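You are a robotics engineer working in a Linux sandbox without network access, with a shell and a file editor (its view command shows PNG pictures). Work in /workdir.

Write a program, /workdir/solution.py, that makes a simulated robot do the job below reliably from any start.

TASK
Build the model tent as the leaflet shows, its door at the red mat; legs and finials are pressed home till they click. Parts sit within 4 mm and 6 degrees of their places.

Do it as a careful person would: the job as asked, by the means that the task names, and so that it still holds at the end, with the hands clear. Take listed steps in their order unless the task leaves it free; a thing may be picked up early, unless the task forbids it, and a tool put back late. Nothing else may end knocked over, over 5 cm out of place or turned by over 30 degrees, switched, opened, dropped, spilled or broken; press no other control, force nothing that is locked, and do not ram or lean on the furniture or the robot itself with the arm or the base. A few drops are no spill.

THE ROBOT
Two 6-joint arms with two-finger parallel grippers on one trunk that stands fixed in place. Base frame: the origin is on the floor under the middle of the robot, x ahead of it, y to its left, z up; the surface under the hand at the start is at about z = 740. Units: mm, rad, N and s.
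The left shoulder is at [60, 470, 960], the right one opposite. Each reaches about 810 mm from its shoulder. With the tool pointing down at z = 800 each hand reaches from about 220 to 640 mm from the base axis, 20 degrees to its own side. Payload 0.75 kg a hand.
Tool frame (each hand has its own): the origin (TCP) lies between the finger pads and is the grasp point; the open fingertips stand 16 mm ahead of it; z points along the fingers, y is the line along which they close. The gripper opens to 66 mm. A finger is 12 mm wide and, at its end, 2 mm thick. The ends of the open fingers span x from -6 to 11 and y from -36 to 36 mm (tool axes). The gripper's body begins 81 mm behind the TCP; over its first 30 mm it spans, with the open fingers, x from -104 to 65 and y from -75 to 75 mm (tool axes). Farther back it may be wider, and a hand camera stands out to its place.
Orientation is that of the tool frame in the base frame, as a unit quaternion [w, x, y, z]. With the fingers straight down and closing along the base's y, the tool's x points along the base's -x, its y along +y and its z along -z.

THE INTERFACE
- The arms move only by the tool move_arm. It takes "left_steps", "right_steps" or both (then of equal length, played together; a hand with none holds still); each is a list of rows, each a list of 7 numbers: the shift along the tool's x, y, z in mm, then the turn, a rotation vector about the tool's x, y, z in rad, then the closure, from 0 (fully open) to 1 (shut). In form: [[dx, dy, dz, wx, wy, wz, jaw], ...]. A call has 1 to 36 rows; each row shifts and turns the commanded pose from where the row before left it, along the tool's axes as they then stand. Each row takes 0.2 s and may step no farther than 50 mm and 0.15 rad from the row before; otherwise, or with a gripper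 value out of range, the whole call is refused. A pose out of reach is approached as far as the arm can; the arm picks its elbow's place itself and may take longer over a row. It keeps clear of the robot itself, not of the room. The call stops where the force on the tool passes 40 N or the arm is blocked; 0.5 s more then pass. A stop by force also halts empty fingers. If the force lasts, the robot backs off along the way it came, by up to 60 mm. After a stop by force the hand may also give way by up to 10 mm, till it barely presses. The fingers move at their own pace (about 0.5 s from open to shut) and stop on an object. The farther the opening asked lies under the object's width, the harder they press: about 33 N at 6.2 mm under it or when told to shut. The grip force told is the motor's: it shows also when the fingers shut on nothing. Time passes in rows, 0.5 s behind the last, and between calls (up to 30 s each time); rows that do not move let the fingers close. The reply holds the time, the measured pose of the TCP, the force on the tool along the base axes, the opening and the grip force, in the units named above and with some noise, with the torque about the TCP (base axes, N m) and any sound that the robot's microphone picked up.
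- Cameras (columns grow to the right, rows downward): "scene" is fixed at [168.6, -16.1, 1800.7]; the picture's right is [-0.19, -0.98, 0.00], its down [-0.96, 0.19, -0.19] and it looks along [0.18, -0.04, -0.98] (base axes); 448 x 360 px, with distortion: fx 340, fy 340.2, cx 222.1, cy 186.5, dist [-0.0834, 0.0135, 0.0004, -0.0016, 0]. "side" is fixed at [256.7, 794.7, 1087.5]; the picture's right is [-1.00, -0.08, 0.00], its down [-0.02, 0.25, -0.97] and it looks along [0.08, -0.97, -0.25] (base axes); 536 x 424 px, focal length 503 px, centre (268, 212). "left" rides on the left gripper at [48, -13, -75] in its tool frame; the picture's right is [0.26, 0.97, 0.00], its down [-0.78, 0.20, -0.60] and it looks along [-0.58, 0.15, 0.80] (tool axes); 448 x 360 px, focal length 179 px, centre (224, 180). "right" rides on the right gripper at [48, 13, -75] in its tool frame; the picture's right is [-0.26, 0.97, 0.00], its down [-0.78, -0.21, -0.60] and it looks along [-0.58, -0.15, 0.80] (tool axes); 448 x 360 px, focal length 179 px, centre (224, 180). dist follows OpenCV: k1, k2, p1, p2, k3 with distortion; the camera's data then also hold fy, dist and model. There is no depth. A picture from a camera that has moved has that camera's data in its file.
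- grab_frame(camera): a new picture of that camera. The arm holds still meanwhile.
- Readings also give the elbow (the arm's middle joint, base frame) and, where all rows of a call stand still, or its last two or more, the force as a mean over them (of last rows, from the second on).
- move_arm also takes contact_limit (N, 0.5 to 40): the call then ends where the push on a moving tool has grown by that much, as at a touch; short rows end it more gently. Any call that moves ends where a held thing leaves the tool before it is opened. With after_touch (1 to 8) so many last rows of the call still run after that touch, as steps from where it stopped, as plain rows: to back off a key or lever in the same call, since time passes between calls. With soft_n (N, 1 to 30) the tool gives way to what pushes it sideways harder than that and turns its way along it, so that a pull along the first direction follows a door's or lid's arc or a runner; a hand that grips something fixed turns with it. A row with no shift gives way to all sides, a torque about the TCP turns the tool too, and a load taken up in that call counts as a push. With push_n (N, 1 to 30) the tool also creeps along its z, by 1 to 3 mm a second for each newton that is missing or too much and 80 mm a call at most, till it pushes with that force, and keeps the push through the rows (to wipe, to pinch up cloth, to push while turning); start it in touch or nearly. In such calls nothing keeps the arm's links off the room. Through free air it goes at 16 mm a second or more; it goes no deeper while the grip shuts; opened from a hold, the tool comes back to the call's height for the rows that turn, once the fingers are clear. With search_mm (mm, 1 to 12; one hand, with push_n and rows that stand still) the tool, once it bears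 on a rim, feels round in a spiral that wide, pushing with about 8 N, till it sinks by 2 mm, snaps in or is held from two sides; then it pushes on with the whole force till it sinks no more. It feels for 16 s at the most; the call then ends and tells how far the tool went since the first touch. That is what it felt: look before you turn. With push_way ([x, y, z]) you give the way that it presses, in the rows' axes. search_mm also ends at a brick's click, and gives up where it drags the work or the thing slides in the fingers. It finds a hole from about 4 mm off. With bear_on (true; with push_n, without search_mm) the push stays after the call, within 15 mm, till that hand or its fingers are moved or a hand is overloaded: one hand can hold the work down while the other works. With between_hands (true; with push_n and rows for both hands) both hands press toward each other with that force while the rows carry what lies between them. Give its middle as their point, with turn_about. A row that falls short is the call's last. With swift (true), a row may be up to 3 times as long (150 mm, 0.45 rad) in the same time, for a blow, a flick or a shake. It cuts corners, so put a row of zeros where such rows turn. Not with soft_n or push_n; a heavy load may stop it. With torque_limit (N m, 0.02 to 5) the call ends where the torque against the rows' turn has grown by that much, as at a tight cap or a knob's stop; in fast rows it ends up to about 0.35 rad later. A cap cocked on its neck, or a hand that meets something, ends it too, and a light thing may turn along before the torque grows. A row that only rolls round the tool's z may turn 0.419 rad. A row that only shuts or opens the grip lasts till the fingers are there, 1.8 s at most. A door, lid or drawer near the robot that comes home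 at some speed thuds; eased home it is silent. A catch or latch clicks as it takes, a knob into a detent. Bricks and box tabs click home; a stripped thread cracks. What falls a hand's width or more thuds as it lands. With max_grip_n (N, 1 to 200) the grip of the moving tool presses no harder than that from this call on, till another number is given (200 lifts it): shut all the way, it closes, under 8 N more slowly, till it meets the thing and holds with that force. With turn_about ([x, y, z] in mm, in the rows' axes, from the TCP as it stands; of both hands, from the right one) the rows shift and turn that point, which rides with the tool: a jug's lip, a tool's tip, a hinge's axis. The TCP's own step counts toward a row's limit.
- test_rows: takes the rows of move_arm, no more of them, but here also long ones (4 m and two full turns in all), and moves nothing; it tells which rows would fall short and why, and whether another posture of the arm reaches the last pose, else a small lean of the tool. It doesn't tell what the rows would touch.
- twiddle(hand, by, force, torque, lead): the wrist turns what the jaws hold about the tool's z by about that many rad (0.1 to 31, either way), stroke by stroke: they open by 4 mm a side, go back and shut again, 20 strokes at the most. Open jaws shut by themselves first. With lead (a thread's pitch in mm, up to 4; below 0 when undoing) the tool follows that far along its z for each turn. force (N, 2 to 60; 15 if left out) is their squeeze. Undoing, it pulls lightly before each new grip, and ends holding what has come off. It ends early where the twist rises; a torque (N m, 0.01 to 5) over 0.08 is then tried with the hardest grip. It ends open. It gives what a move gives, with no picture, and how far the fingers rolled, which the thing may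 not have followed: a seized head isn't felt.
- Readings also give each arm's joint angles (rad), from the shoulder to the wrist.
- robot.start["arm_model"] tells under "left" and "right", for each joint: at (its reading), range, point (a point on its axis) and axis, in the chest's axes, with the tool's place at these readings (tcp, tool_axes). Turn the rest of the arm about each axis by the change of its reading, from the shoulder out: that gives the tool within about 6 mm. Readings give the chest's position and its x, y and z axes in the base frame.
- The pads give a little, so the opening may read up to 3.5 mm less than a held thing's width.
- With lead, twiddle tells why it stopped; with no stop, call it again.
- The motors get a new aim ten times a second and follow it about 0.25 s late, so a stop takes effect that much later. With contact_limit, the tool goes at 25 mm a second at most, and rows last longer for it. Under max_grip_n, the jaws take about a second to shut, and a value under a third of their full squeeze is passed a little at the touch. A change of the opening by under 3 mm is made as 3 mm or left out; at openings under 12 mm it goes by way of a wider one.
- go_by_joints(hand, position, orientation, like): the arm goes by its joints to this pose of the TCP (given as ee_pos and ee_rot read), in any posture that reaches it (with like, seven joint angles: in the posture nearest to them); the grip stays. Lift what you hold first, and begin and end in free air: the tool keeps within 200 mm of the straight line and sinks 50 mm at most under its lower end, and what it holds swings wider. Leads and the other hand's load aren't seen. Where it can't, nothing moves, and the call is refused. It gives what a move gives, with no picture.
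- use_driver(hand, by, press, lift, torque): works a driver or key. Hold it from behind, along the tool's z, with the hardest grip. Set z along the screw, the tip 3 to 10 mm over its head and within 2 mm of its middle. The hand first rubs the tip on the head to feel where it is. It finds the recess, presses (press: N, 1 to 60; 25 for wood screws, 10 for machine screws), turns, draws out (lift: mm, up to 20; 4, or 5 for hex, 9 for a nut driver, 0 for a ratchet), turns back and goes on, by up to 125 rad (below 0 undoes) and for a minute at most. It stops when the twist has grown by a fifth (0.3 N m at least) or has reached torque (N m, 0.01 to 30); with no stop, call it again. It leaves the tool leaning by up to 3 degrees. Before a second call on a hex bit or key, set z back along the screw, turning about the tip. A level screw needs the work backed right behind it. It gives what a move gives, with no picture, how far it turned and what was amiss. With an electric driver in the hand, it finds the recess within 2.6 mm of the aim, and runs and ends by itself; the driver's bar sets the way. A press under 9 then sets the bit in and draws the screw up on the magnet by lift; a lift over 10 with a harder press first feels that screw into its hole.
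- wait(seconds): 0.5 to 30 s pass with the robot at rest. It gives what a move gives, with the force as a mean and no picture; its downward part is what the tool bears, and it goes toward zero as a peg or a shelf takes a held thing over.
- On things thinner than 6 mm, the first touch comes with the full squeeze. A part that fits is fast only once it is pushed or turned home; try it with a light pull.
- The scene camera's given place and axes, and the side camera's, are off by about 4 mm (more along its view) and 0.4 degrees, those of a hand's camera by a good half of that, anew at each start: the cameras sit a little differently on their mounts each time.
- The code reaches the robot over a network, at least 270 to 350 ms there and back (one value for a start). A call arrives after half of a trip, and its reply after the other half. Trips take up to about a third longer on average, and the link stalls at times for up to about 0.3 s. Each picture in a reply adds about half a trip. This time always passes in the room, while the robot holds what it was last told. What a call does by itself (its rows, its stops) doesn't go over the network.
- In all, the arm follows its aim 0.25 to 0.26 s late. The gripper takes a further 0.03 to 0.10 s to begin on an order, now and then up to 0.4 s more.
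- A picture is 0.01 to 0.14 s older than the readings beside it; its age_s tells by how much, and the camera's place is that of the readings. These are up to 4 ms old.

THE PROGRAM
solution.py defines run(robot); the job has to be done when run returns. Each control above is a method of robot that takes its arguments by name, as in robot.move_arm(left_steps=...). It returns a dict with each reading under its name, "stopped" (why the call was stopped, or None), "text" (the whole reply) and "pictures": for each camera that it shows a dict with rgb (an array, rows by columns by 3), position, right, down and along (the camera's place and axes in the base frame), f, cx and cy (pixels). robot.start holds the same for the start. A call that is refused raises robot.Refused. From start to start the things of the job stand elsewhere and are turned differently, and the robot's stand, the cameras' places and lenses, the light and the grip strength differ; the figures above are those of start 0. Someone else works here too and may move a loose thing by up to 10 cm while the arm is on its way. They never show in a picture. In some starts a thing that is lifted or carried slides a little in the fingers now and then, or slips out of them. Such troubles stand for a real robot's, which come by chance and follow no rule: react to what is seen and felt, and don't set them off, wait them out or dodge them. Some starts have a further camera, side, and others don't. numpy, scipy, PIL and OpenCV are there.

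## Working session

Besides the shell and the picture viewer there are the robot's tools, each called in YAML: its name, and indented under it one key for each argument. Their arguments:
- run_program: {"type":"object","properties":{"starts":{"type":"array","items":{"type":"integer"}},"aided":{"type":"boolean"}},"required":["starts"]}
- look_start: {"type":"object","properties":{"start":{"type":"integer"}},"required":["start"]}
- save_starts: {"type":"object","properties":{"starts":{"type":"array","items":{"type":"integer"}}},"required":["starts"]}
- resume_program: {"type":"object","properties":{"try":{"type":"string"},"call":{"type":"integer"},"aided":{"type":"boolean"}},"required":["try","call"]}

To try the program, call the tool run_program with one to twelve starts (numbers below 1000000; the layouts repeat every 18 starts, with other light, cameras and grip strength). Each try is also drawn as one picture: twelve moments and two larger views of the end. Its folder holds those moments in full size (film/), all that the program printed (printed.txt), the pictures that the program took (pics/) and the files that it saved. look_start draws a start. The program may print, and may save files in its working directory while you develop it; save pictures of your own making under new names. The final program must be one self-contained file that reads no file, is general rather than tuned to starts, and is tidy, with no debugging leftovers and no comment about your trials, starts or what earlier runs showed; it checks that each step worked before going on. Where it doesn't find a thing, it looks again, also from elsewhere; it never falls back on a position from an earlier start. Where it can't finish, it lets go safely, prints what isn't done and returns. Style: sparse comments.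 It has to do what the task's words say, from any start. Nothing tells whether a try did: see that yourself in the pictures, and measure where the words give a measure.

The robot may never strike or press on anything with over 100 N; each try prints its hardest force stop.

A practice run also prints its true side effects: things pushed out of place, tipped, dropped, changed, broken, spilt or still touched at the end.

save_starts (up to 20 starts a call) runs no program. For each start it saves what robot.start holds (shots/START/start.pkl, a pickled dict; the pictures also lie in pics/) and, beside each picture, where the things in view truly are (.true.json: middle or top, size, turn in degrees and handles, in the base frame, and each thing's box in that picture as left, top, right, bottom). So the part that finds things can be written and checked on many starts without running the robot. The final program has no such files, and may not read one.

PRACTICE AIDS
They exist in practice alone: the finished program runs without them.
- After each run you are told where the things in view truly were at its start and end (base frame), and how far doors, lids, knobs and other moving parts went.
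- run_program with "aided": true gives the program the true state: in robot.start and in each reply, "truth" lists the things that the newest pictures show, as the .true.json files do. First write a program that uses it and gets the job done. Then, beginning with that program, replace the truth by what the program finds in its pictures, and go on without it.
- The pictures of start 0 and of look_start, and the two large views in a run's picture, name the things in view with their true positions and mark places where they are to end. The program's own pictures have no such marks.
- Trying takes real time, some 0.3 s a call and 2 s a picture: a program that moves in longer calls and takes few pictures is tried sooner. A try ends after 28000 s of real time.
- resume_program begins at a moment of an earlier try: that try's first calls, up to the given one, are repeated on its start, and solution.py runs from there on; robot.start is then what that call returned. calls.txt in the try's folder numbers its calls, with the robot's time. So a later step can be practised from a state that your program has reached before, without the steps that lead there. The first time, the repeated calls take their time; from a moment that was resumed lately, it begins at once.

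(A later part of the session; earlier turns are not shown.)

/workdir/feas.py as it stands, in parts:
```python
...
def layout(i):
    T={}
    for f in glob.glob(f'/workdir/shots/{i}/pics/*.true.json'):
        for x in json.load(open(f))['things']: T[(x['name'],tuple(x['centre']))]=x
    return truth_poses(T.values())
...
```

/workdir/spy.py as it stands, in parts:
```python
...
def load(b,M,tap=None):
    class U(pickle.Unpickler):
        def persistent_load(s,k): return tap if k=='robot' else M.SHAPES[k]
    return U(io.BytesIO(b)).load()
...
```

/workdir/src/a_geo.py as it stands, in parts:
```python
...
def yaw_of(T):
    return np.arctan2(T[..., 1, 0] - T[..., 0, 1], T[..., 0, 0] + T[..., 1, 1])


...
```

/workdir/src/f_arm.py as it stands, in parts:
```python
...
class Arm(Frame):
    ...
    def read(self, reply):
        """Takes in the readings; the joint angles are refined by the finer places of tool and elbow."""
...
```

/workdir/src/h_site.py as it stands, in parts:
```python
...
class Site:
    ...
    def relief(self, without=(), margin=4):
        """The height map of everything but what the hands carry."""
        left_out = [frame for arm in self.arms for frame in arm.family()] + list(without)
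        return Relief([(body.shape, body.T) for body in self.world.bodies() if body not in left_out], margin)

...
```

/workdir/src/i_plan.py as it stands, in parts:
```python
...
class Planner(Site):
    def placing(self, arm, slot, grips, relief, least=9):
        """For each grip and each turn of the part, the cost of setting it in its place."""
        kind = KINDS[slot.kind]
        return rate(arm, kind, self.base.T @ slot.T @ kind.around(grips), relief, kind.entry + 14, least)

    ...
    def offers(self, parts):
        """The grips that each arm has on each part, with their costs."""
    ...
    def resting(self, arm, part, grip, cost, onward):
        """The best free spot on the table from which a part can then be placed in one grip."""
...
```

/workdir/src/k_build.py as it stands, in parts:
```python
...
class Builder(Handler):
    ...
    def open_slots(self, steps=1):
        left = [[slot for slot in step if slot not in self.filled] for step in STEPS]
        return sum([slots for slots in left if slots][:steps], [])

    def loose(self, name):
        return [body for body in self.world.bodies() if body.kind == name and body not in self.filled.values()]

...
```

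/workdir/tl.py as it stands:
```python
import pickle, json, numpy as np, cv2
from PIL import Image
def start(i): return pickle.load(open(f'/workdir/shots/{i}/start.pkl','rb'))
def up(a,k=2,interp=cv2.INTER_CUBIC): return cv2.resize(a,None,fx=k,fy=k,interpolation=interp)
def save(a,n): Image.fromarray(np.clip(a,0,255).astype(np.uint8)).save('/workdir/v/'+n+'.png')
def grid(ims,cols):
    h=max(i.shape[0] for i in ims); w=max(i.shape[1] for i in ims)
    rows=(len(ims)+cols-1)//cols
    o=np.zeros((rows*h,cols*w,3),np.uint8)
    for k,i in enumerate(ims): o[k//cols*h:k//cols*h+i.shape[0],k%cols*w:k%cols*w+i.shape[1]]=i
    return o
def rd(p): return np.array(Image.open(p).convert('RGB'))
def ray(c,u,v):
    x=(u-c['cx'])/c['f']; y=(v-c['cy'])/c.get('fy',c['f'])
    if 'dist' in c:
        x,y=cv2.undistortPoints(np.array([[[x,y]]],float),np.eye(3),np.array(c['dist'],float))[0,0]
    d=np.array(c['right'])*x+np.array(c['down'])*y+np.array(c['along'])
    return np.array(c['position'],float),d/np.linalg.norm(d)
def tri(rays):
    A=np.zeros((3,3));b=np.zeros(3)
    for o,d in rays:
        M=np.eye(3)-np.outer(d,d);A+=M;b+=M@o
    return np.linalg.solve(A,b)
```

```bash
cd /workdir; cat src/k_build.py; cat spy.py; cat paper.py; cat lg.sh; cat ov.py
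```

```text
from j_hand import *
# ---------------------------------------------------------------- the job


class Builder(Handler):
    def __init__(self, robot):
        super().__init__(robot)
        self.filled, self.homes, self.hauled, self.doubted = {}, {}, {}, set()
        self.base, self.slot, self.demand = None, None, 8

    def open_slots(self, steps=1):
        left = [[slot for slot in step if slot not in self.filled] for step in STEPS]
        return sum([slots for slots in left if slots][:steps], [])

    def loose(self, name):
        return [body for body in self.world.bodies() if body.kind == name and body not in self.filled.values()]

    def bring_near(self):
        """Draws the base or a holder nearer if grips lack room, and tells whether it did."""
        slots = self.open_slots(len(STEPS))
        handles = [(RAIL, slot.T @ pose(EAST * k * (KINDS[slot.kind].keys[1, 0] - 20)), ())
                   for slot in slots if slot.kind in WALLS for k in (-1, 0, 1)]
        handles = handles or [(KINDS[part.kind], part.local, [part]) for part in self.filled.values()
                              if part.kind not in WALLS]
        jobs = [(self.base, [slot.T @ KINDS[slot.kind].usual for slot in slots], handles, 250)]
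        for holder in self.stands():
            parts = holder.family()[1:]
            if holder is not self.base and any(part.kind == slots[0].kind for part in parts):
                jobs.append((holder, [part.local @ KINDS[part.kind].usual for part in parts],
                             [(KINDS[part.kind], part.local, [part]) for part in parts], 40))
        for stand, needs, handles, limit in jobs:
            if ease(stand.T[None], needs)[0] < self.demand:
                pull = self.hauling(stand, needs, handles, min(limit - self.hauled.get(stand, 0), 120))
                if pull:
                    self.haul(stand, pull)
                    self.hauled[stand] = self.hauled.get(stand, 0) + norm(pull.shift)
                    return True
        return False

    def choose(self):
        """The hardest of the open places, and the plan for it."""
        slots = self.open_slots()
        offers = {name: list(self.offers(self.loose(name))) for name in {slot.kind for slot in slots}}
        plans = {slot: self.plan(slot, offers[slot.kind]) for slot in slots}
        slot = max(slots, key=lambda slot: plans[slot].cost)
        return slot, plans[slot]

    def put_back(self, arm):
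        stand, local = self.homes[arm.held]
        if stand:
            self.seat(arm, stand, local)
        else:
            self.lay_down(arm, local)

    def support(self, slot):
        """A place on the base; a finial goes where its pin has come to stand."""
        pins = [apply(part.local, UP * 64) for part in self.filled.values() if part.kind == 'gable frame']
        if slot.kind != 'finial':
            return slot.T
        return flat(*min(pins, key=lambda pin: abs(pin[0] - slot.x))[:2], slot.z)

    def advance(self):
        """Does the next thing: makes room, picks a part, passes it on, lays it down or seats it."""
        arm = next((arm for arm in self.arms if arm.held), None)
        if arm is None:
            if self.bring_near():
                return
            self.slot, plan = self.choose()
            if not np.isfinite(plan.cost):
                self.demand += 15
                raise Setback(f'no grip serves for the {self.slot.kind}')
            self.demand = 8
            return self.pick(plan.arm, plan.part, plan.grip)
        part = arm.held
        plan = self.plan(self.slot, list(self.offers([part])))
        if not np.isfinite(plan.cost):
            self.put_back(arm)
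            raise Setback(f'the {part.kind} does not reach its place in this grip')
        if isinstance(plan.onward, Passing):
            self.hand_over(arm, plan.onward)
        elif isinstance(plan.onward, Resting):
            self.lay_down(arm, plan.onward.T)
        elif self.seat(arm, self.base, self.support(self.slot)):
            self.filled[self.slot] = part
        else:
            raise Moved(f'the {part.kind} does not sit right')

    def recover(self, thorough):
        for arm in self.arms:
            if arm.held and arm.opening < 1.3:
                raise RuntimeError('dropped')
            if not arm.held and arm.jaw > 0.99:
                arm.open_to(arm.opening + 16)
            if self.relief(margin=8).clearance(arm.T, self.outline_of(arm)) < 6:
                self.rise(arm)
        if thorough:
            self.review()

    def build(self):
        if self.base is None:
            self.survey()
            self.base, = self.loose('base')
        patience = 12
        while self.open_slots() and patience > 0:
            try:
                self.advance()
            except Setback as setback:
                print('Setback:', setback)
                patience -= 0.3 if isinstance(setback, Moved) else 1
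                self.recover(not isinstance(setback, Moved))
        for arm in self.arms:
            self.park(arm)
"""Development logging: wraps the builder, compares with the truth, keeps snapshots."""
import sys,time,pickle,io,os,traceback,functools
sys.path.insert(0,'/workdir/src'); sys.path.insert(0,'/workdir')
import numpy as np
np.set_printoptions(precision=1,suppress=True,linewidth=220)
NM={'model base':'base','tent leg':'leg','striped roof':'roof'}
class Tap:
    def __init__(s,robot): s.r=robot; s.start=robot.start; s.Refused=robot.Refused; s.n=0; s.last=robot.start; s.truth=robot.start.get('truth',[]); s.time=0; s.pics={}; s.fake=getattr(robot,'fake',0)
    def __getattr__(s,name):
        def call(**kw):
            s.n+=1; r=getattr(s.r,name)(**kw); s.last=r; s.time=r.get('time_s',s.time)
            s.pics.update(r.get('pictures') or {})
            if r.get('truth'): s.truth=r['truth']
            return r
        return call
def dump(obj,path,M):
    class P(pickle.Pickler):
        def persistent_id(s,o):
            if isinstance(o,Tap): return 'robot'
            if isinstance(o,M.Shape): return [k for k,v in M.SHAPES.items() if v is o][0]
    b=io.BytesIO(); P(b).dump(obj); return b.getvalue()
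def load(b,M,tap=None):
    class U(pickle.Unpickler):
        def persistent_load(s,k): return tap if k=='robot' else M.SHAPES[k]
    return U(io.BytesIO(b)).load()
def run(robot,M,main,resume=None):
    tap=Tap(robot); out=open('log.txt','w'); snaps=open('snaps.pkl','wb'); moves=[]; t0=time.time(); c0=time.process_time()
    def say(*a): print(f'{tap.n:4d}',*a,file=out,flush=True)
    M.say=say
    tap.say=say
    def true_of(b):
        c=M.apply(b.T,b.shape.middle); L=[t for t in tap.truth if NM.get(t['name'],t['name'])==b.kind]
        return min(L,key=lambda t:M.norm(np.array(t['centre'])-c)) if L else None
    def err(b):
        t=true_of(b)
        if not t: return ''
        if b.kind=='base': return f"base{M.apply(b.T,[0,0,17])-t['centre']}{M.wrap(M.yaw_of(b.T)/M.DEG-t['yaw'],360):.1f}"
        return f"{b.kind}{M.apply(b.T,b.shape.middle)-t['centre']}t{np.degrees(np.arccos(min(b.T[2,2],1))):.0f}/{t['tilt']}"
    def inbase(b,site):
        t,tb=true_of(b),true_of(site.base)
        if not(t and tb): return ''
        a=M.yaw_of(site.base.T); B=M.flat(*tb['centre'][:2],740,a)
        return f"true-in-base{M.apply(M.inv(B),t['centre'])} est{M.apply(M.inv(site.base.T)@b.T,b.shape.middle)} yaw{M.wrap(t['yaw']-tb['yaw'],180):.0f} tilt{t['tilt']} foot{t['foot_top_z'][0]-740:.0f}"
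    ob=M.World.observe
    def observe(w,view):
        before=dump((w,view.camera),None,M); ob(w,view)
        if getattr(tap,'fake',0): return
        pickle.dump((tap.n,before,dump((w,view.camera),None,M),[tap.pics[getattr(view.camera.parent,'side','scene')]],tap.truth),snaps); snaps.flush()
    M.World.observe=observe
    lk=M.Site.look
    def look(site,*arms):
        vs=lk(site,*arms); s=''; base=getattr(site,'base',None)
        focus=getattr(site,'_focus',None)
        if focus is not None and focus.shape: s=inbase(focus,site) if focus is not base and M.norm((focus.T-base.T)[:2,3])<150 else err(focus)
        say('  look',*[getattr(v.camera.parent,'side','scene')[0]+':'+' '.join(f'{b.kind[:4]}{n}/{x*100:.0f}' for b,(n,x) in v.found.items() if b is focus or b is base or (focus is not None and b is focus.parent) or (x<.35 and n>25)) for v in vs],'|',s)
        return vs
    M.Site.look=look
    we=M.World.weigh
    def weigh(w,views,body,guesses):
        T=body.T; r=we(w,views,body,guesses)
        if r: say('  WEIGH',body.kind,'moved',M.apply(body.T,body.shape.middle)-M.apply(T,body.shape.middle),'turn',M.rotvec(body.T[:3,:3]@T[:3,:3].T)/M.DEG,err(body))
        return r
    M.World.weigh=weigh
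    sd=M.Arm.send
    def send(arm,aims):
        try: sd(arm,aims)
        finally:
            r=tap.last; t=r['text']; qa=M.joints_for(arm.side,aims[-1])[0]
            moves.append((tap.n,arm.side,qa,arm.q,r[arm.side+'_contact_force'],r[arm.side+'_torque'],arm.held and arm.held.kind,arm.stopped,t))
            extra=[l for l in t.split('\n') if l.strip() and not l.startswith(('left_','right_','time_s','chest')) and 'joints allow' not in l]
            if arm.stopped or any(k in t.lower() for k in('heard','left the','slip')): say('  !',r['stopped'],' / '.join(extra)[:300])
    M.Arm.send=send
    ln=M.Arm.line
    def line(arm,*c,**k):
        T=c[-1]; d=T[:3,3]-arm.T[:3,3]; ln(arm,*c,**k); say('  line',d,'miss',arm.T[:3,3]-T[:3,3],'rot',M.rotvec(arm.T[:3,:3]@T[:3,:3].T)/M.DEG,'F',arm.force.round(),'o',arm.opening)
    M.Arm.line=line
    pu=M.Arm.push
    def push(arm,T,p,f,*a,**k):
        pu(arm,T,p,f,*a,**k); say('  push',f[2],'at',arm.T[:3,3]-T[:3,3],'rot',M.rotvec(arm.T[:3,:3]@T[:3,:3].T)/M.DEG,'F',arm.force.round())
    M.Arm.push=push
    def traced(cls,name):
        f=getattr(cls,name)
        def g(site,*a,**k):
            d=[]
            for x in a:
                if isinstance(x,M.Arm): d.append(x.side)
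                elif isinstance(x,M.Frame):
                    d.append(x.kind)
                    if name in('pick','haul','find'): site._focus=x
                elif isinstance(x,np.ndarray) and x.shape==(4,4): d.append(f'{x[:3,3].round()} tilt{np.degrees(np.arccos(np.clip(-x[2,2],-1,1))):.0f}')
                elif isinstance(x,M.Pull): d.append(f'{x.arm.side} {x.shift} grip {x.grip[:3,3]}')
                elif isinstance(x,tuple) and hasattr(x,'T'): d.append(f'{x.T[:3,3].round()}')
            say(name.upper(),*d,f't={tap.time:.0f} real={time.time()-t0:.0f} cpu={time.process_time()-c0:.0f}')
            try: return f(site,*a,**k)
            except M.Setback as e:
                if not hasattr(e,'told'): say('SETBACK in',name,e); e.told=1
                raise
        setattr(cls,name,g)
    for name in('pick','seat','swing','haul','hand_over','lay_down','recover','find','press_crown','review','choose','put_back'):
        if hasattr(M.Builder,name): traced(M.Builder,name)
    ad=M.Builder.advance
    def advance(site):
        if not getattr(tap,'fake',0): open(f'state_{tap.n}.pkl','wb').write(dump(site,None,M))
        say('STATE')
        try: return ad(site)
        except M.Setback as e:
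            if not hasattr(e,'told'): say('SETBACK',e)
            raise
    M.Builder.advance=advance
    try:
        if resume:
            tap.n=resume[1]; site=load(open(f'/workdir/runs/{resume[0]}/state_{resume[1]}.pkl','rb').read(),M,tap); site.build()
        else: main(tap)
    except Exception: s=traceback.format_exc(); say(s); print(s[-200:])
    finally:
        pickle.dump(moves,open('moves.pkl','wb')); print('calls',tap.n,'time',tap.time,'real',round(time.time()-t0),'cpu',round(time.process_time()-c0))
"""Kinematic dry run of the planner on a layout, no physics and no pictures."""
import sys,os,pickle,time; sys.path.insert(0,'/workdir/src'); sys.path.insert(0,'/workdir')
import spy, k_build as M, numpy as np
from k_build import *
from feas import layout
i=int(sys.argv[1]); st=pickle.load(open(f'/workdir/shots/{i}/start.pkl','rb'))
class Fake:
    fake=1; Refused=ValueError
    def __init__(s): s.start=st
    def reply(s,side):
        a=s.b.world.arms[side]; q=s.q; T,_,(_,f)=chain(side,q)
        return {side+'_joint angles':np.insert(q*a.signs,2,0),side+'_ee_pos':T[:3,3],side+'_elbow':f[:3,3],side+'_contact_force':np.zeros(3),side+'_torque':np.zeros(3),side+'_opening':max(66*(1-a.jaw),s.width if a.jaw>.99 else 0),'stopped':None,'text':s.text}
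    def go_by_joints(s,hand,like,**k): s.q=np.delete(like,2)*s.b.world.arms[hand].signs; s.text=''; return s.reply(hand)
    def move_arm(s,**k):
        side=list(k)[0][:-6]; a=s.b.world.arms[side]; s.q=getattr(a,'want',a.q); s.text='snap' if s.snap else ''; return s.reply(side)
r=Fake(); r.width=0; r.snap=0; worst=[]
fo=Arm.follow
def follow(a,path,free=True):
    a.want=path[-1]; b=r.b
    if len(path)>2:
        pts=b.outline_of(a); rel=b.relief(margin=0); P=np.array([chain(a.side,q)[0] for q in path]); c=rel.clearance(P,hand_skin(a.opening)).min(); ap=b.apart(a,path); sp=spare(a.side,P).min()
        if (c<-1 or ap<8 or sp<-1) and not r.hauling: M.say('  RISK clear %.0f apart %.0f spare %.0f'%(c,ap,sp)); worst.append(1)
    fo(a,path,False)
Arm.follow=follow
pu=Arm.push
def push(a,*k): r.snap=1; pu(a,*k); r.snap=0
Arm.push=push
gr=Handler.grasp
def grasp(b,arm,body,kind,grip): r.width=kind.width-1; gr(b,arm,body,kind,grip); r.hauling=body.parent is None and body.kind not in KINDS
Handler.grasp=grasp; r.hauling=0
class V: found={}; camera=Frame(World(),None,pose(),np.eye(6))
def look(b,*a): r.hauling=0; return [V()]
Site.look=look; Site.track=lambda *a:True; World.weigh=lambda *a:False
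def survey(b):
    for arm in b.arms: arm.jump(arm.solve(PARKED[arm.side]))
    sc=layout(i)
    for k,T in sorted(sc,key=lambda x:'holder' not in x[0]):
        par=[h for h in b.world.bodies() if 'holder' in h.kind and h.kind.split()[0] in k.split()]
        if k=='finial': T=flat(*apply(T,UP*13.5)[:2],740,FIN.pop())@RESTING[k]
        f=Frame(b.world,None,T,np.eye(6),k)
        if par and 'holder' not in k: f.reset(par[0],T,np.eye(6))
    Frame(b.world,None,flat(720,0,740),np.eye(6),'leaflet') if 0 else None
FIN=list(np.random.default_rng(i+int(sys.argv[2]) if len(sys.argv)>2 else i).uniform(0,6.28,2))
Site.survey=survey
def main(t): r.b=M.Builder(t); r.b.build(); print(i,'left',len(r.b.open_slots(9)),'risks',len(worst),end=' ')
os.makedirs(f'/tmp/paper{i}',exist_ok=True); os.chdir(f'/tmp/paper{i}'); spy.run(r,M,main)
#!/bin/bash
# lg.sh run from to
awk -v a=$2 -v b=$3 '$1+0>=a && $1+0<=b && $1 ~ /^[0-9]+$/' runs/$1*/log.txt | grep -v -E "STATE|^ +3 +put" | sed -E 's/ real=[0-9]+ cpu=[0-9]+//; s/ +/ /g; s/\[ /[/g; s/ \]/]/g; s/true-in-base/T/; s/-0\. /0 /g; s/\. / /g; s/\.\]/]/g; s/ base\[[^]]*\][-0-9.]*$//' | cut -c1-${4:-200}
"""ov.py RUN n1 n2 ... [-k kind] : overlays of the fitted model on the pictures"""
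import sys,pickle,glob; sys.path.insert(0,'src')
import spy, numpy as np, cv2, importlib
M=importlib.import_module([f[4:-3] for f in sorted(glob.glob('src/?_*.py'))][-1])
from tl import *
def snaps(run):
    f=open(glob.glob(f'runs/{run}*')[0]+'/snaps.pkl','rb')
    while True:
        try: yield pickle.load(f)
        except EOFError: return
def overlay(w,cam,pic,k=2,kinds=None):
    v=M.View(pic,cam); v.T=cam.T; sc=w.scene(cam); v.balance(sc); B=w.bodies()
    m=v.outline(sc,[i for i,b in enumerate(B) if kinds is None or b.kind in kinds]); u=v.pixel(m['X']); im=up(v.rgb.astype(np.uint8),k).copy()
    if len(u):
        o,s=v.edges(m,u,3); off,wt=M.associate(o,s,np.zeros(len(u)),0.7)
        for p,x in zip((u+.5)*k,wt): cv2.circle(im,(int(p[0]),int(p[1])),1,(0,255,0) if x>.5 else (255,0,255),-1)
    return im
if __name__=='__main__':
    a=sys.argv[2:]; opt={x.split('=')[0]:x.split('=')[1] for x in a if '=' in x}; ns=[int(x) for x in a if '=' not in x]; ims=[]; k=int(opt.get('k',2))
    for n,before,after,pics,truth in snaps(sys.argv[1]):
        if n in ns:
            ns.remove(n); w,cam=spy.load(before if opt.get('before') else after,M); im=overlay(w,cam,pics[0],k,opt['kinds'].replace('_',' ').split(',') if 'kinds' in opt else None)
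            if 'crop' in opt: x0,y0,x1,y1=[int(x)*k for x in opt['crop'].split(',')]; im=im[y0:y1,x0:x1].copy()
            cv2.putText(im,str(n),(5,20),0,.7,(255,255,0),2); ims.append(im)
    save(grid(ims,int(opt.get('cols',2))),'a')
```

```bash
cd /workdir; (for i in 4 5 6; do python paper.py $i 2>&1 | tail -1; done) > /tmp/p1.txt & (for i in 8 12 15; do python paper.py $i 2>&1 | tail -1; done) > /tmp/p2.txt; wait; cat /tmp/p1.txt /tmp/p2.txt; for i in 4 5 6 8 12 15; do echo == $i; grep -E "PICK|SEAT|HAUL|HAND_OVER|LAY|SETBACK|RISK|PUT" /tmp/paper$i/log.txt | sed -E 's/ t=.*//' | cut -c1-110 | awk '!s[substr($0,6)]++' | tail -12; done; cat feas.py | head -40; cat lay.py | head -30
```

```text
4 left 6 risks 3 calls 164 time 0 real 10 cpu 10
5 left 3 risks 0 calls 351 time 0 real 23 cpu 22
6 left 1 risks 0 calls 250 time 0 real 16 cpu 15
8 left 10 risks 0 calls 86 time 0 real 13 cpu 12
12 left 3 risks 1 calls 346 time 0 real 24 cpu 25
15 left 1 risks 0 calls 242 time 0 real 16 cpu 17
== 4
  80 HAND_OVER right [260.  90. 800.]
  85   RISK clear 143 apart 8 spare 73
  86   RISK clear 115 apart 8 spare 72
  89   RISK clear 128 apart 8 spare 59
  92 SEAT left base [ 0. 60. 15.] tilt180
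 103 PICK right end wall [-14.   0.  83.] tilt15
 111 SEAT right base [-90.   0.  15.] tilt180
 123 PICK right end wall [ 1.  0. 83.] tilt15
 130 SEAT right base [90.  0. 15.] tilt180
 142 PICK right door wall [-3.  0. 82.] tilt0
 149 SEAT right base [  0. -60.  15.] tilt180
 160 SETBACK no grip serves for the gable frame
== 5
 128 PICK right door wall [-2.  0. 82.] tilt10
 135 SEAT right base [  0. -60.  15.] tilt180
 148 PICK right gable frame [-0. -1. 51.] tilt30
 155 SEAT right base [ 90.   0. 101.] tilt180
 167 PICK right gable frame [-0. -2. 51.] tilt35
 174 SEAT right base [-90.   0. 101.] tilt180
 185 PICK right ridge pole [-2.  0. 17.] tilt10
 193 SEAT right base [  0.   0. 151.] tilt180
 206 PICK left roof [18. -0. 78.] tilt40
 213 PUT_BACK left
 213 LAY_DOWN left [485. 185. 740.] tilt180
 217 SETBACK the roof does not reach its place in this grip
== 6
 144 SEAT right base [  0. -60.  15.] tilt180
 155 PICK left gable frame [-0.  1. 51.] tilt30
 162 SEAT left base [-90.   0. 101.] tilt180
 174 PICK left gable frame [ 0.  2. 51.] tilt10
 182 SEAT left base [ 90.   0. 101.] tilt180
 193 PICK right ridge pole [ 2. -0. 17.] tilt35
 200 SEAT right base [  0.   0. 151.] tilt180
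 212 PICK left roof [ 1.  0. 79.] tilt15
 219 SEAT left base [  0.   0. 104.] tilt180
 230 PICK right finial [-7.  0. 24.] tilt60
 237 SEAT right base [-90.  -0. 165.] tilt180
 247 SETBACK no grip serves for the finial
== 8
   2 HAUL base right [-27.7 -11.5   0. ] grip [57.2 60.  34. ]
  11 PICK right leg [-2. -4. 81.] tilt50
  16 SEAT right base [-90. -60.  15.] tilt180
  28 PICK right leg [-1. -1. 82.] tilt30
  35 SEAT right base [-90.  60.  15.] tilt180
  46 PICK right leg [ 0.  0. 83.] tilt20
  53 SEAT right base [ 90. -60.  15.] tilt180
  64 PICK right leg [-1.  4. 82.] tilt5
  71 SEAT right base [90. 60. 15.] tilt180
  82 SETBACK no grip serves for the end wall
== 12
 117   RISK clear 57 apart 1 spare 43
 127 PICK right door wall [-3.  0. 82.] tilt0
 134 SEAT right base [  0. -60.  15.] tilt180
 145 PICK right gable frame [ 0.  0. 52.] tilt20
 152 SEAT right base [ 90.   0. 101.] tilt180
 170 SEAT right base [-90.   0. 101.] tilt180
 182 PICK right ridge pole [-2.  0. 17.] tilt10
 189 SEAT right base [  0.   0. 151.] tilt180
 201 PICK left roof [18. -0. 78.] tilt40
 208 PUT_BACK left
 208 LAY_DOWN left [510. 203. 740.] tilt180
 212 SETBACK the roof does not reach its place in this grip
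== 15
 133 SEAT right base [  0. -60.  15.] tilt180
 145 PICK right gable frame [ 0.  0. 52.] tilt20
 152 SEAT right base [-90.   0. 101.] tilt180
 163 PICK right gable frame [-0. -1. 52.] tilt25
 170 SEAT right base [ 90.   0. 101.] tilt180
 182 PICK right ridge pole [-2.  0. 17.] tilt10
 189 SEAT right base [  0.   0. 151.] tilt180
 202 PICK right roof [19. -0. 78.] tilt45
 209 SEAT right base [  0.   0. 104.] tilt180
 221 PICK right finial [-7.  0. 24.] tilt60
 229 SEAT right base [ 90.  -0. 165.] tilt180
 239 SETBACK no grip serves for the finial
import sys,time,json,glob,pickle; sys.path.insert(0,'src')
from c_kin import *
np.set_printoptions(precision=1,suppress=True,linewidth=200)
NM={'model base':'base','tent leg':'leg','striped roof':'roof'}
def truth_poses(things):
    sc=[]
    for x in things:
        n=NM.get(x['name'],x['name']); c=x['centre']; a=np.radians(x['yaw'])
        if 'holder' in n: continue
        if n=='finial': P=pose(c,rot([0,0,a])@rot([0,np.radians(x['tilt']),0]))@pose((0,0,-13.5))
        else: P=flat(c[0],c[1],x['foot_top_z'][0],a)
        sc.append([n,P])
    for hn,kinds,da in (('leg holder',('leg',),0),('gable holder',('gable frame',),np.pi/2),('wall holder',('end wall','door wall','window wall'),0)):
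        L=[P for n,P in sc if n in kinds]
        if L: c=np.mean([P[:3,3] for P in L],0); sc.append([hn,flat(c[0],c[1],740,yaw_of(L[0])+da)])
    return sc
def layout(i):
    T={}
    for f in glob.glob(f'/workdir/shots/{i}/pics/*.true.json'):
        for x in json.load(open(f))['things']: T[(x['name'],tuple(x['centre']))]=x
    return truth_poses(T.values())
PINCH=np.array([3,0,8.])
def grip(point,az,tilt,flip):
    a=about_z(az); closing=a[:,1]*flip; approach=a@[np.sin(tilt),0,-np.cos(tilt)]
    return tool_pose(point,closing,approach)@pose(-PINCH)
def grips(kind):
    o=[]
    R={'leg':(74,[0],55),'end wall':(74,[-30,-15,0,15,30],55),'door wall':(74,[-60,-40,-20,0,20,40,60],55),'window wall':(74,[-60,-40,-20,0,20,40,60],55),'gable frame':(43,[0],55),'ridge pole':(9,[-50,-25,0,25,50],50),'roof':(70,[-15,0,15],50),'finial':(10,[0],100)}[kind]
    azs={'leg':range(0,360,15),'finial':range(0,360,15),'gable frame':[*range(45,136,15),*range(225,316,15)]}.get(kind,[0,180])
    for x in R[1]:
        for az in azs:
            for t in range(0,R[2]+1,5):
                for f in BOTH: o.append(grip((x,0,R[0]),az*DEG,t*DEG,f))
    return np.array(o)
SLOTS=[('leg',flat(90*a,60*b,15)) for a in BOTH for b in BOTH]+[('end wall',flat(90*a,0,15,np.pi/2)) for a in BOTH]+[('window wall',flat(0,60,15)),('door wall',flat(0,-60,15))]+[('gable frame',flat(90*a,0,101)) for a in BOTH]+[('ridge pole',flat(0,0,150.6)),('roof',flat(0,0,104.5))]+[('finial',flat(90*a,0,165)) for a in BOTH]
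def variants(kind): return flat(0,0,0,np.arange(0,360,15 if kind in('leg','finial') else 180)*DEG)
G={k:grips(k) for k,_ in SLOTS}
SK={k:hand_skin(w+14) for k,w in {'leg':12,'end wall':4,'door wall':4,'window wall':4,'gable frame':16,'ridge pole':16,'roof':24,'finial':16}.items()}
B0=flat(400,0,740)
PLACE=[]
from vis0 import *; from tl import *
import glob
def layout(i):
    T={}
    for f in glob.glob(f'/workdir/shots/{i}/pics/*.true.json'):
        for x in json.load(open(f))['things']: T[(x['name'],tuple(x['centre']))]=x
    return truth_scene(T.values())
def px(p): return np.c_[(520-p[:,1])*.42,(760-p[:,0])*.42]
def top(sc):
    im=np.full((260,460,3),255,np.uint8)
    a=np.linspace(0,7,200)
    for s in S:
        for r in (590,700): cv2.polylines(im,[px(np.c_[60+r*np.cos(a),470*s+r*np.sin(a)]).astype(np.int32)],False,(200,200,255) if r==590 else (230,230,230))
    for n,P in sorted(sc,key=lambda x:'holder' not in x[0]):
        for so in SH[n].solids:
            c=P0[so.material][0]; cv2.fillConvexPoly(im,cv2.convexHull((px(apply(P,so.pts))*16).astype(np.int32)),c if n not in('leg','end wall','window wall') else (0,0,255),cv2.LINE_AA,4)
    return im
from fit0 import P0
if __name__=='__main__':
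    ims=[]
    for i in range(18):
        sc=layout(i); im=top(sc); cv2.putText(im,f'{i} n={len(sc)}',(5,20),0,.6,(0,0,0)); ims.append(cv2.copyMakeBorder(im,1,1,1,1,cv2.BORDER_CONSTANT))
    save(grid(ims,4),'a')
```

```bash
cd /workdir; rm -f v/*.png; python lay.py; for i in 4 6 8 15; do echo == $i; tail -12 /tmp/paper$i/log.txt | cut -c1-150; done; python - <<'E'
import sys; sys.path.insert(0,'/workdir')
from feas import *
for i in (4,5,6,8,12,15):
    print(i,[(n,tuple(P[:2,3].round().astype(int).tolist()),int(yaw_of(P)/DEG)) for n,P in layout(i) if n in('base','roof','ridge pole','finial') or 'holder' in n])
E
```

```text
== 4
 164 STATE
 164 CHOOSE t=0 real=10 cpu=10
 164 SETBACK no grip serves for the gable frame
 164 RECOVER t=0 real=10 cpu=10
 164 REVIEW t=0 real=10 cpu=10
 164   look s: | 
 164 STATE
 164 CHOOSE t=0 real=10 cpu=10
 164 SETBACK no grip serves for the gable frame
 164 RECOVER t=0 real=10 cpu=10
 164 REVIEW t=0 real=10 cpu=10
 164   look s: | 
== 6
 250 STATE
 250 CHOOSE t=0 real=16 cpu=15
 250 SETBACK no grip serves for the finial
 250 RECOVER t=0 real=16 cpu=15
 250 REVIEW t=0 real=16 cpu=15
 250   look s: | 
 250 STATE
 250 CHOOSE t=0 real=16 cpu=15
 250 SETBACK no grip serves for the finial
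 250 RECOVER t=0 real=16 cpu=15
 250 REVIEW t=0 real=16 cpu=15
 250   look s: | 
== 8
  86 STATE
  86 CHOOSE t=0 real=12 cpu=12
  86 SETBACK no grip serves for the end wall
  86 RECOVER t=0 real=12 cpu=12
  86 REVIEW t=0 real=12 cpu=12
  86   look s: | 
  86 STATE
  86 CHOOSE t=0 real=12 cpu=12
  86 SETBACK no grip serves for the end wall
  86 RECOVER t=0 real=13 cpu=12
  86 REVIEW t=0 real=13 cpu=12
  86   look s: | 
== 15
 242 STATE
 242 CHOOSE t=0 real=16 cpu=17
 242 SETBACK no grip serves for the finial
 242 RECOVER t=0 real=16 cpu=17
 242 REVIEW t=0 real=16 cpu=17
 242   look s: | 
 242 STATE
 242 CHOOSE t=0 real=16 cpu=17
 242 SETBACK no grip serves for the finial
 242 RECOVER t=0 real=16 cpu=17
 242 REVIEW t=0 real=16 cpu=17
 242   look s: | 
4 [('base', (506, -55), -52), ('ridge pole', (350, -429), -112), ('roof', (635, 294), -14), ('finial', (265, -215), -49), ('finial', (638, -370), -146), ('leg holder', (287, 6), -99), ('gable holder', (358, 252), 93), ('wall holder', (492, -328), -83)]
5 [('base', (458, -125), 173), ('ridge pole', (306, -353), 93), ('roof', (485, 185), -172), ('finial', (414, -304), 121), ('finial', (390, -424), 162), ('leg holder', (270, -91), -95), ('gable holder', (264, 178), 84), ('wall holder', (551, -324), -98)]
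6 [('base', (515, 15), 174), ('ridge pole', (448, -339), 164), ('roof', (551, 277), -95), ('finial', (596, -155), -73), ('finial', (584, -272), 121), ('leg holder', (286, -60), -87), ('gable holder', (327, 275), 74), ('wall holder', (458, -194), -75)]
8 [('base', (583, -57), -180), ('ridge pole', (373, -481), 65), ('roof', (638, 257), 97), ('finial', (600, -229), -162), ('finial', (373, -313), 25), ('leg holder', (394, -122), -72), ('gable holder', (358, 198), 85), ('wall holder', (582, -355), -99)]
12 [('base', (429, -111), -2), ('ridge pole', (276, -382), -54), ('roof', (510, 203), 180), ('finial', (376, -383), -102), ('finial', (612, -418), -88), ('leg holder', (237, -184), -90), ('gable holder', (288, 124), 72), ('wall holder', (472, -415), -90)]
15 [('base', (470, -166), -98), ('ridge pole', (277, -329), 85), ('roof', (451, 111), -83), ('finial', (337, -281), 99), ('finial', (330, -523), 76), ('leg holder', (231, -112), -99), ('gable holder', (274, 122), 108), ('wall holder', (458, -437), -72)]
```

View /workdir/v/a.png

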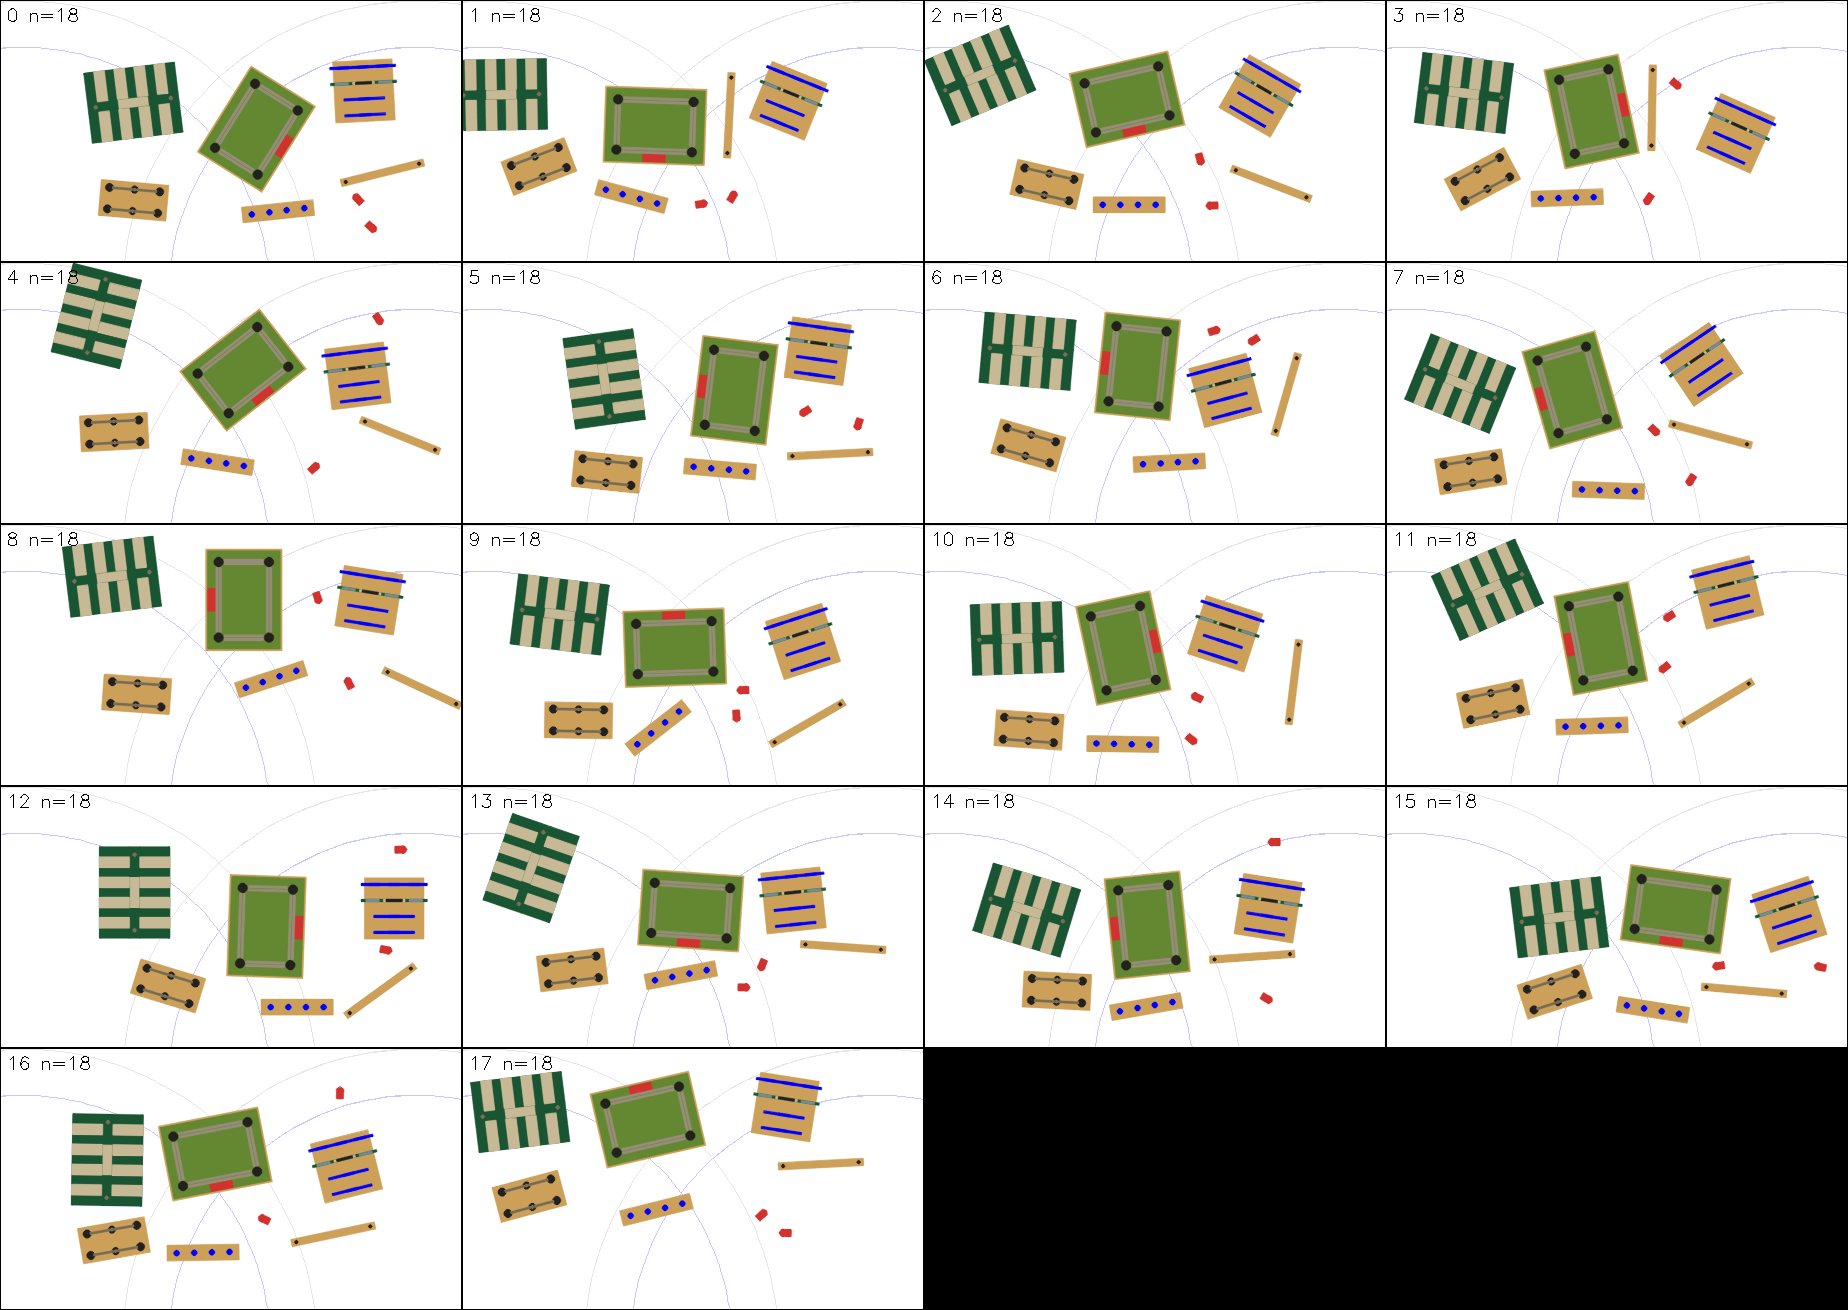

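```bash
cd /workdir; sed -i "s|def main(t): r.b=M.Builder(t); r.b.build();|def main(t): r.b=M.Builder(t); r.b.build(); open('end.pkl','wb').write(spy.dump(r.b,None,M));|" paper.py; python paper.py 6 | tail -1 & python paper.py 15 | tail -1; wait; cat > /tmp/d1.py <<'E'
import sys; sys.path.insert(0,'/workdir/src'); sys.path.insert(0,'/workdir')
import spy, k_build as M
from k_build import *
for i in (6,15):
    b=spy.load(open(f'/tmp/paper{i}/end.pkl','rb').read(),M)
    slot=b.open_slots()[0]; kind=KINDS['finial']; part,=b.loose('finial'); print(i,part.T[:3,3],part.T[:3,2],(b.base.T@slot.T)[:3,3])
    rel=b.relief()
    onward={arm:b.placing(arm,slot,kind.grips,rel).min(1) for arm in b.arms}
    for arm,part,grips,costs in b.offers([part]):
        print(arm.side,'take',costs.min(1).round(1)); print('  onward',onward[arm].round(1))
        u=np.isfinite(costs)
        if u.any():
            g=grips[u][costs[u].argmin()]; print(g, b.resting(arm,part,g,costs.min(),onward))
E
python /tmp/d1.py
```

```text
6 left 1 risks 0 calls 250 time 0 real 15 cpu 14
15 left 1 risks 0 calls 242 time 0 real 16 cpu 17
6 [ 607.4 -179.2  747. ] [-0.6  0.8  0.1] [339.   24.2 905. ]
left take [inf inf inf inf inf inf inf inf inf inf inf inf inf inf inf inf inf inf inf inf inf inf inf inf inf inf inf inf inf inf inf inf inf inf inf inf inf inf inf inf inf inf]
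  onward [0.2 0.2 0.2 0.2 0.2 0.2 0.3 0.2 0.3 0.2 0.5 0.3 0.7 0.3 0.9 0.4 1.1 0.5 1.3 0.6 1.6 0.7 1.8 0.8 2.1 0.9 2.3 1.  2.5 1.1 2.7 1.3 3.  1.4 3.1 1.6 3.3 1.7 3.5 1.9 3.6 2. ]
right take [inf inf inf inf inf inf inf inf inf inf inf inf inf inf inf inf inf inf inf inf inf inf inf inf inf inf inf inf inf inf inf inf inf inf inf inf inf inf inf inf inf inf]
  onward [0.8 0.8 0.4 0.4 0.3 0.3 0.3 0.2 0.4 0.2 0.5 0.3 0.7 0.3 0.9 0.4 1.1 0.5 1.3 0.6 1.6 0.7 1.8 0.8 2.1 0.9 2.3 1.  2.5 1.1 2.7 1.3 3.  1.4 3.1 1.5 3.3 1.7 3.4 1.8 3.6 2. ]
15 [ 329.6 -255.7  747. ] [ 0.4 -0.9  0.1] [482.5 -76.9 905. ]
left take [inf inf inf inf inf inf inf inf inf inf inf inf inf inf inf inf inf inf inf inf inf inf inf inf inf inf inf inf inf inf inf inf inf inf inf inf inf inf inf inf inf inf]
  onward [inf inf inf inf inf inf inf inf inf inf inf inf inf inf 1.3 0.9 1.3 0.7 1.4 0.7 1.7 0.8 1.9 0.9 2.1 1.  2.4 1.1 2.6 1.2 2.8 1.3 3.  1.4 3.2 1.6 3.4 1.8 3.6 2.  3.8 2.2]
right take [inf inf inf inf inf inf inf inf inf inf inf inf inf inf inf inf inf inf inf inf inf inf inf inf inf inf inf inf inf inf inf inf inf inf inf inf inf inf inf inf inf inf]
  onward [inf inf 0.5 0.7 0.3 0.3 0.3 0.3 0.4 0.3 0.5 0.3 0.7 0.3 0.9 0.4 1.1 0.5 1.3 0.6 1.6 0.7 1.8 0.8 2.1 0.9 2.3 1.  2.5 1.1 2.8 1.3 3.  1.4 3.2 1.5 3.3 1.7 inf 1.9 inf inf]
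```

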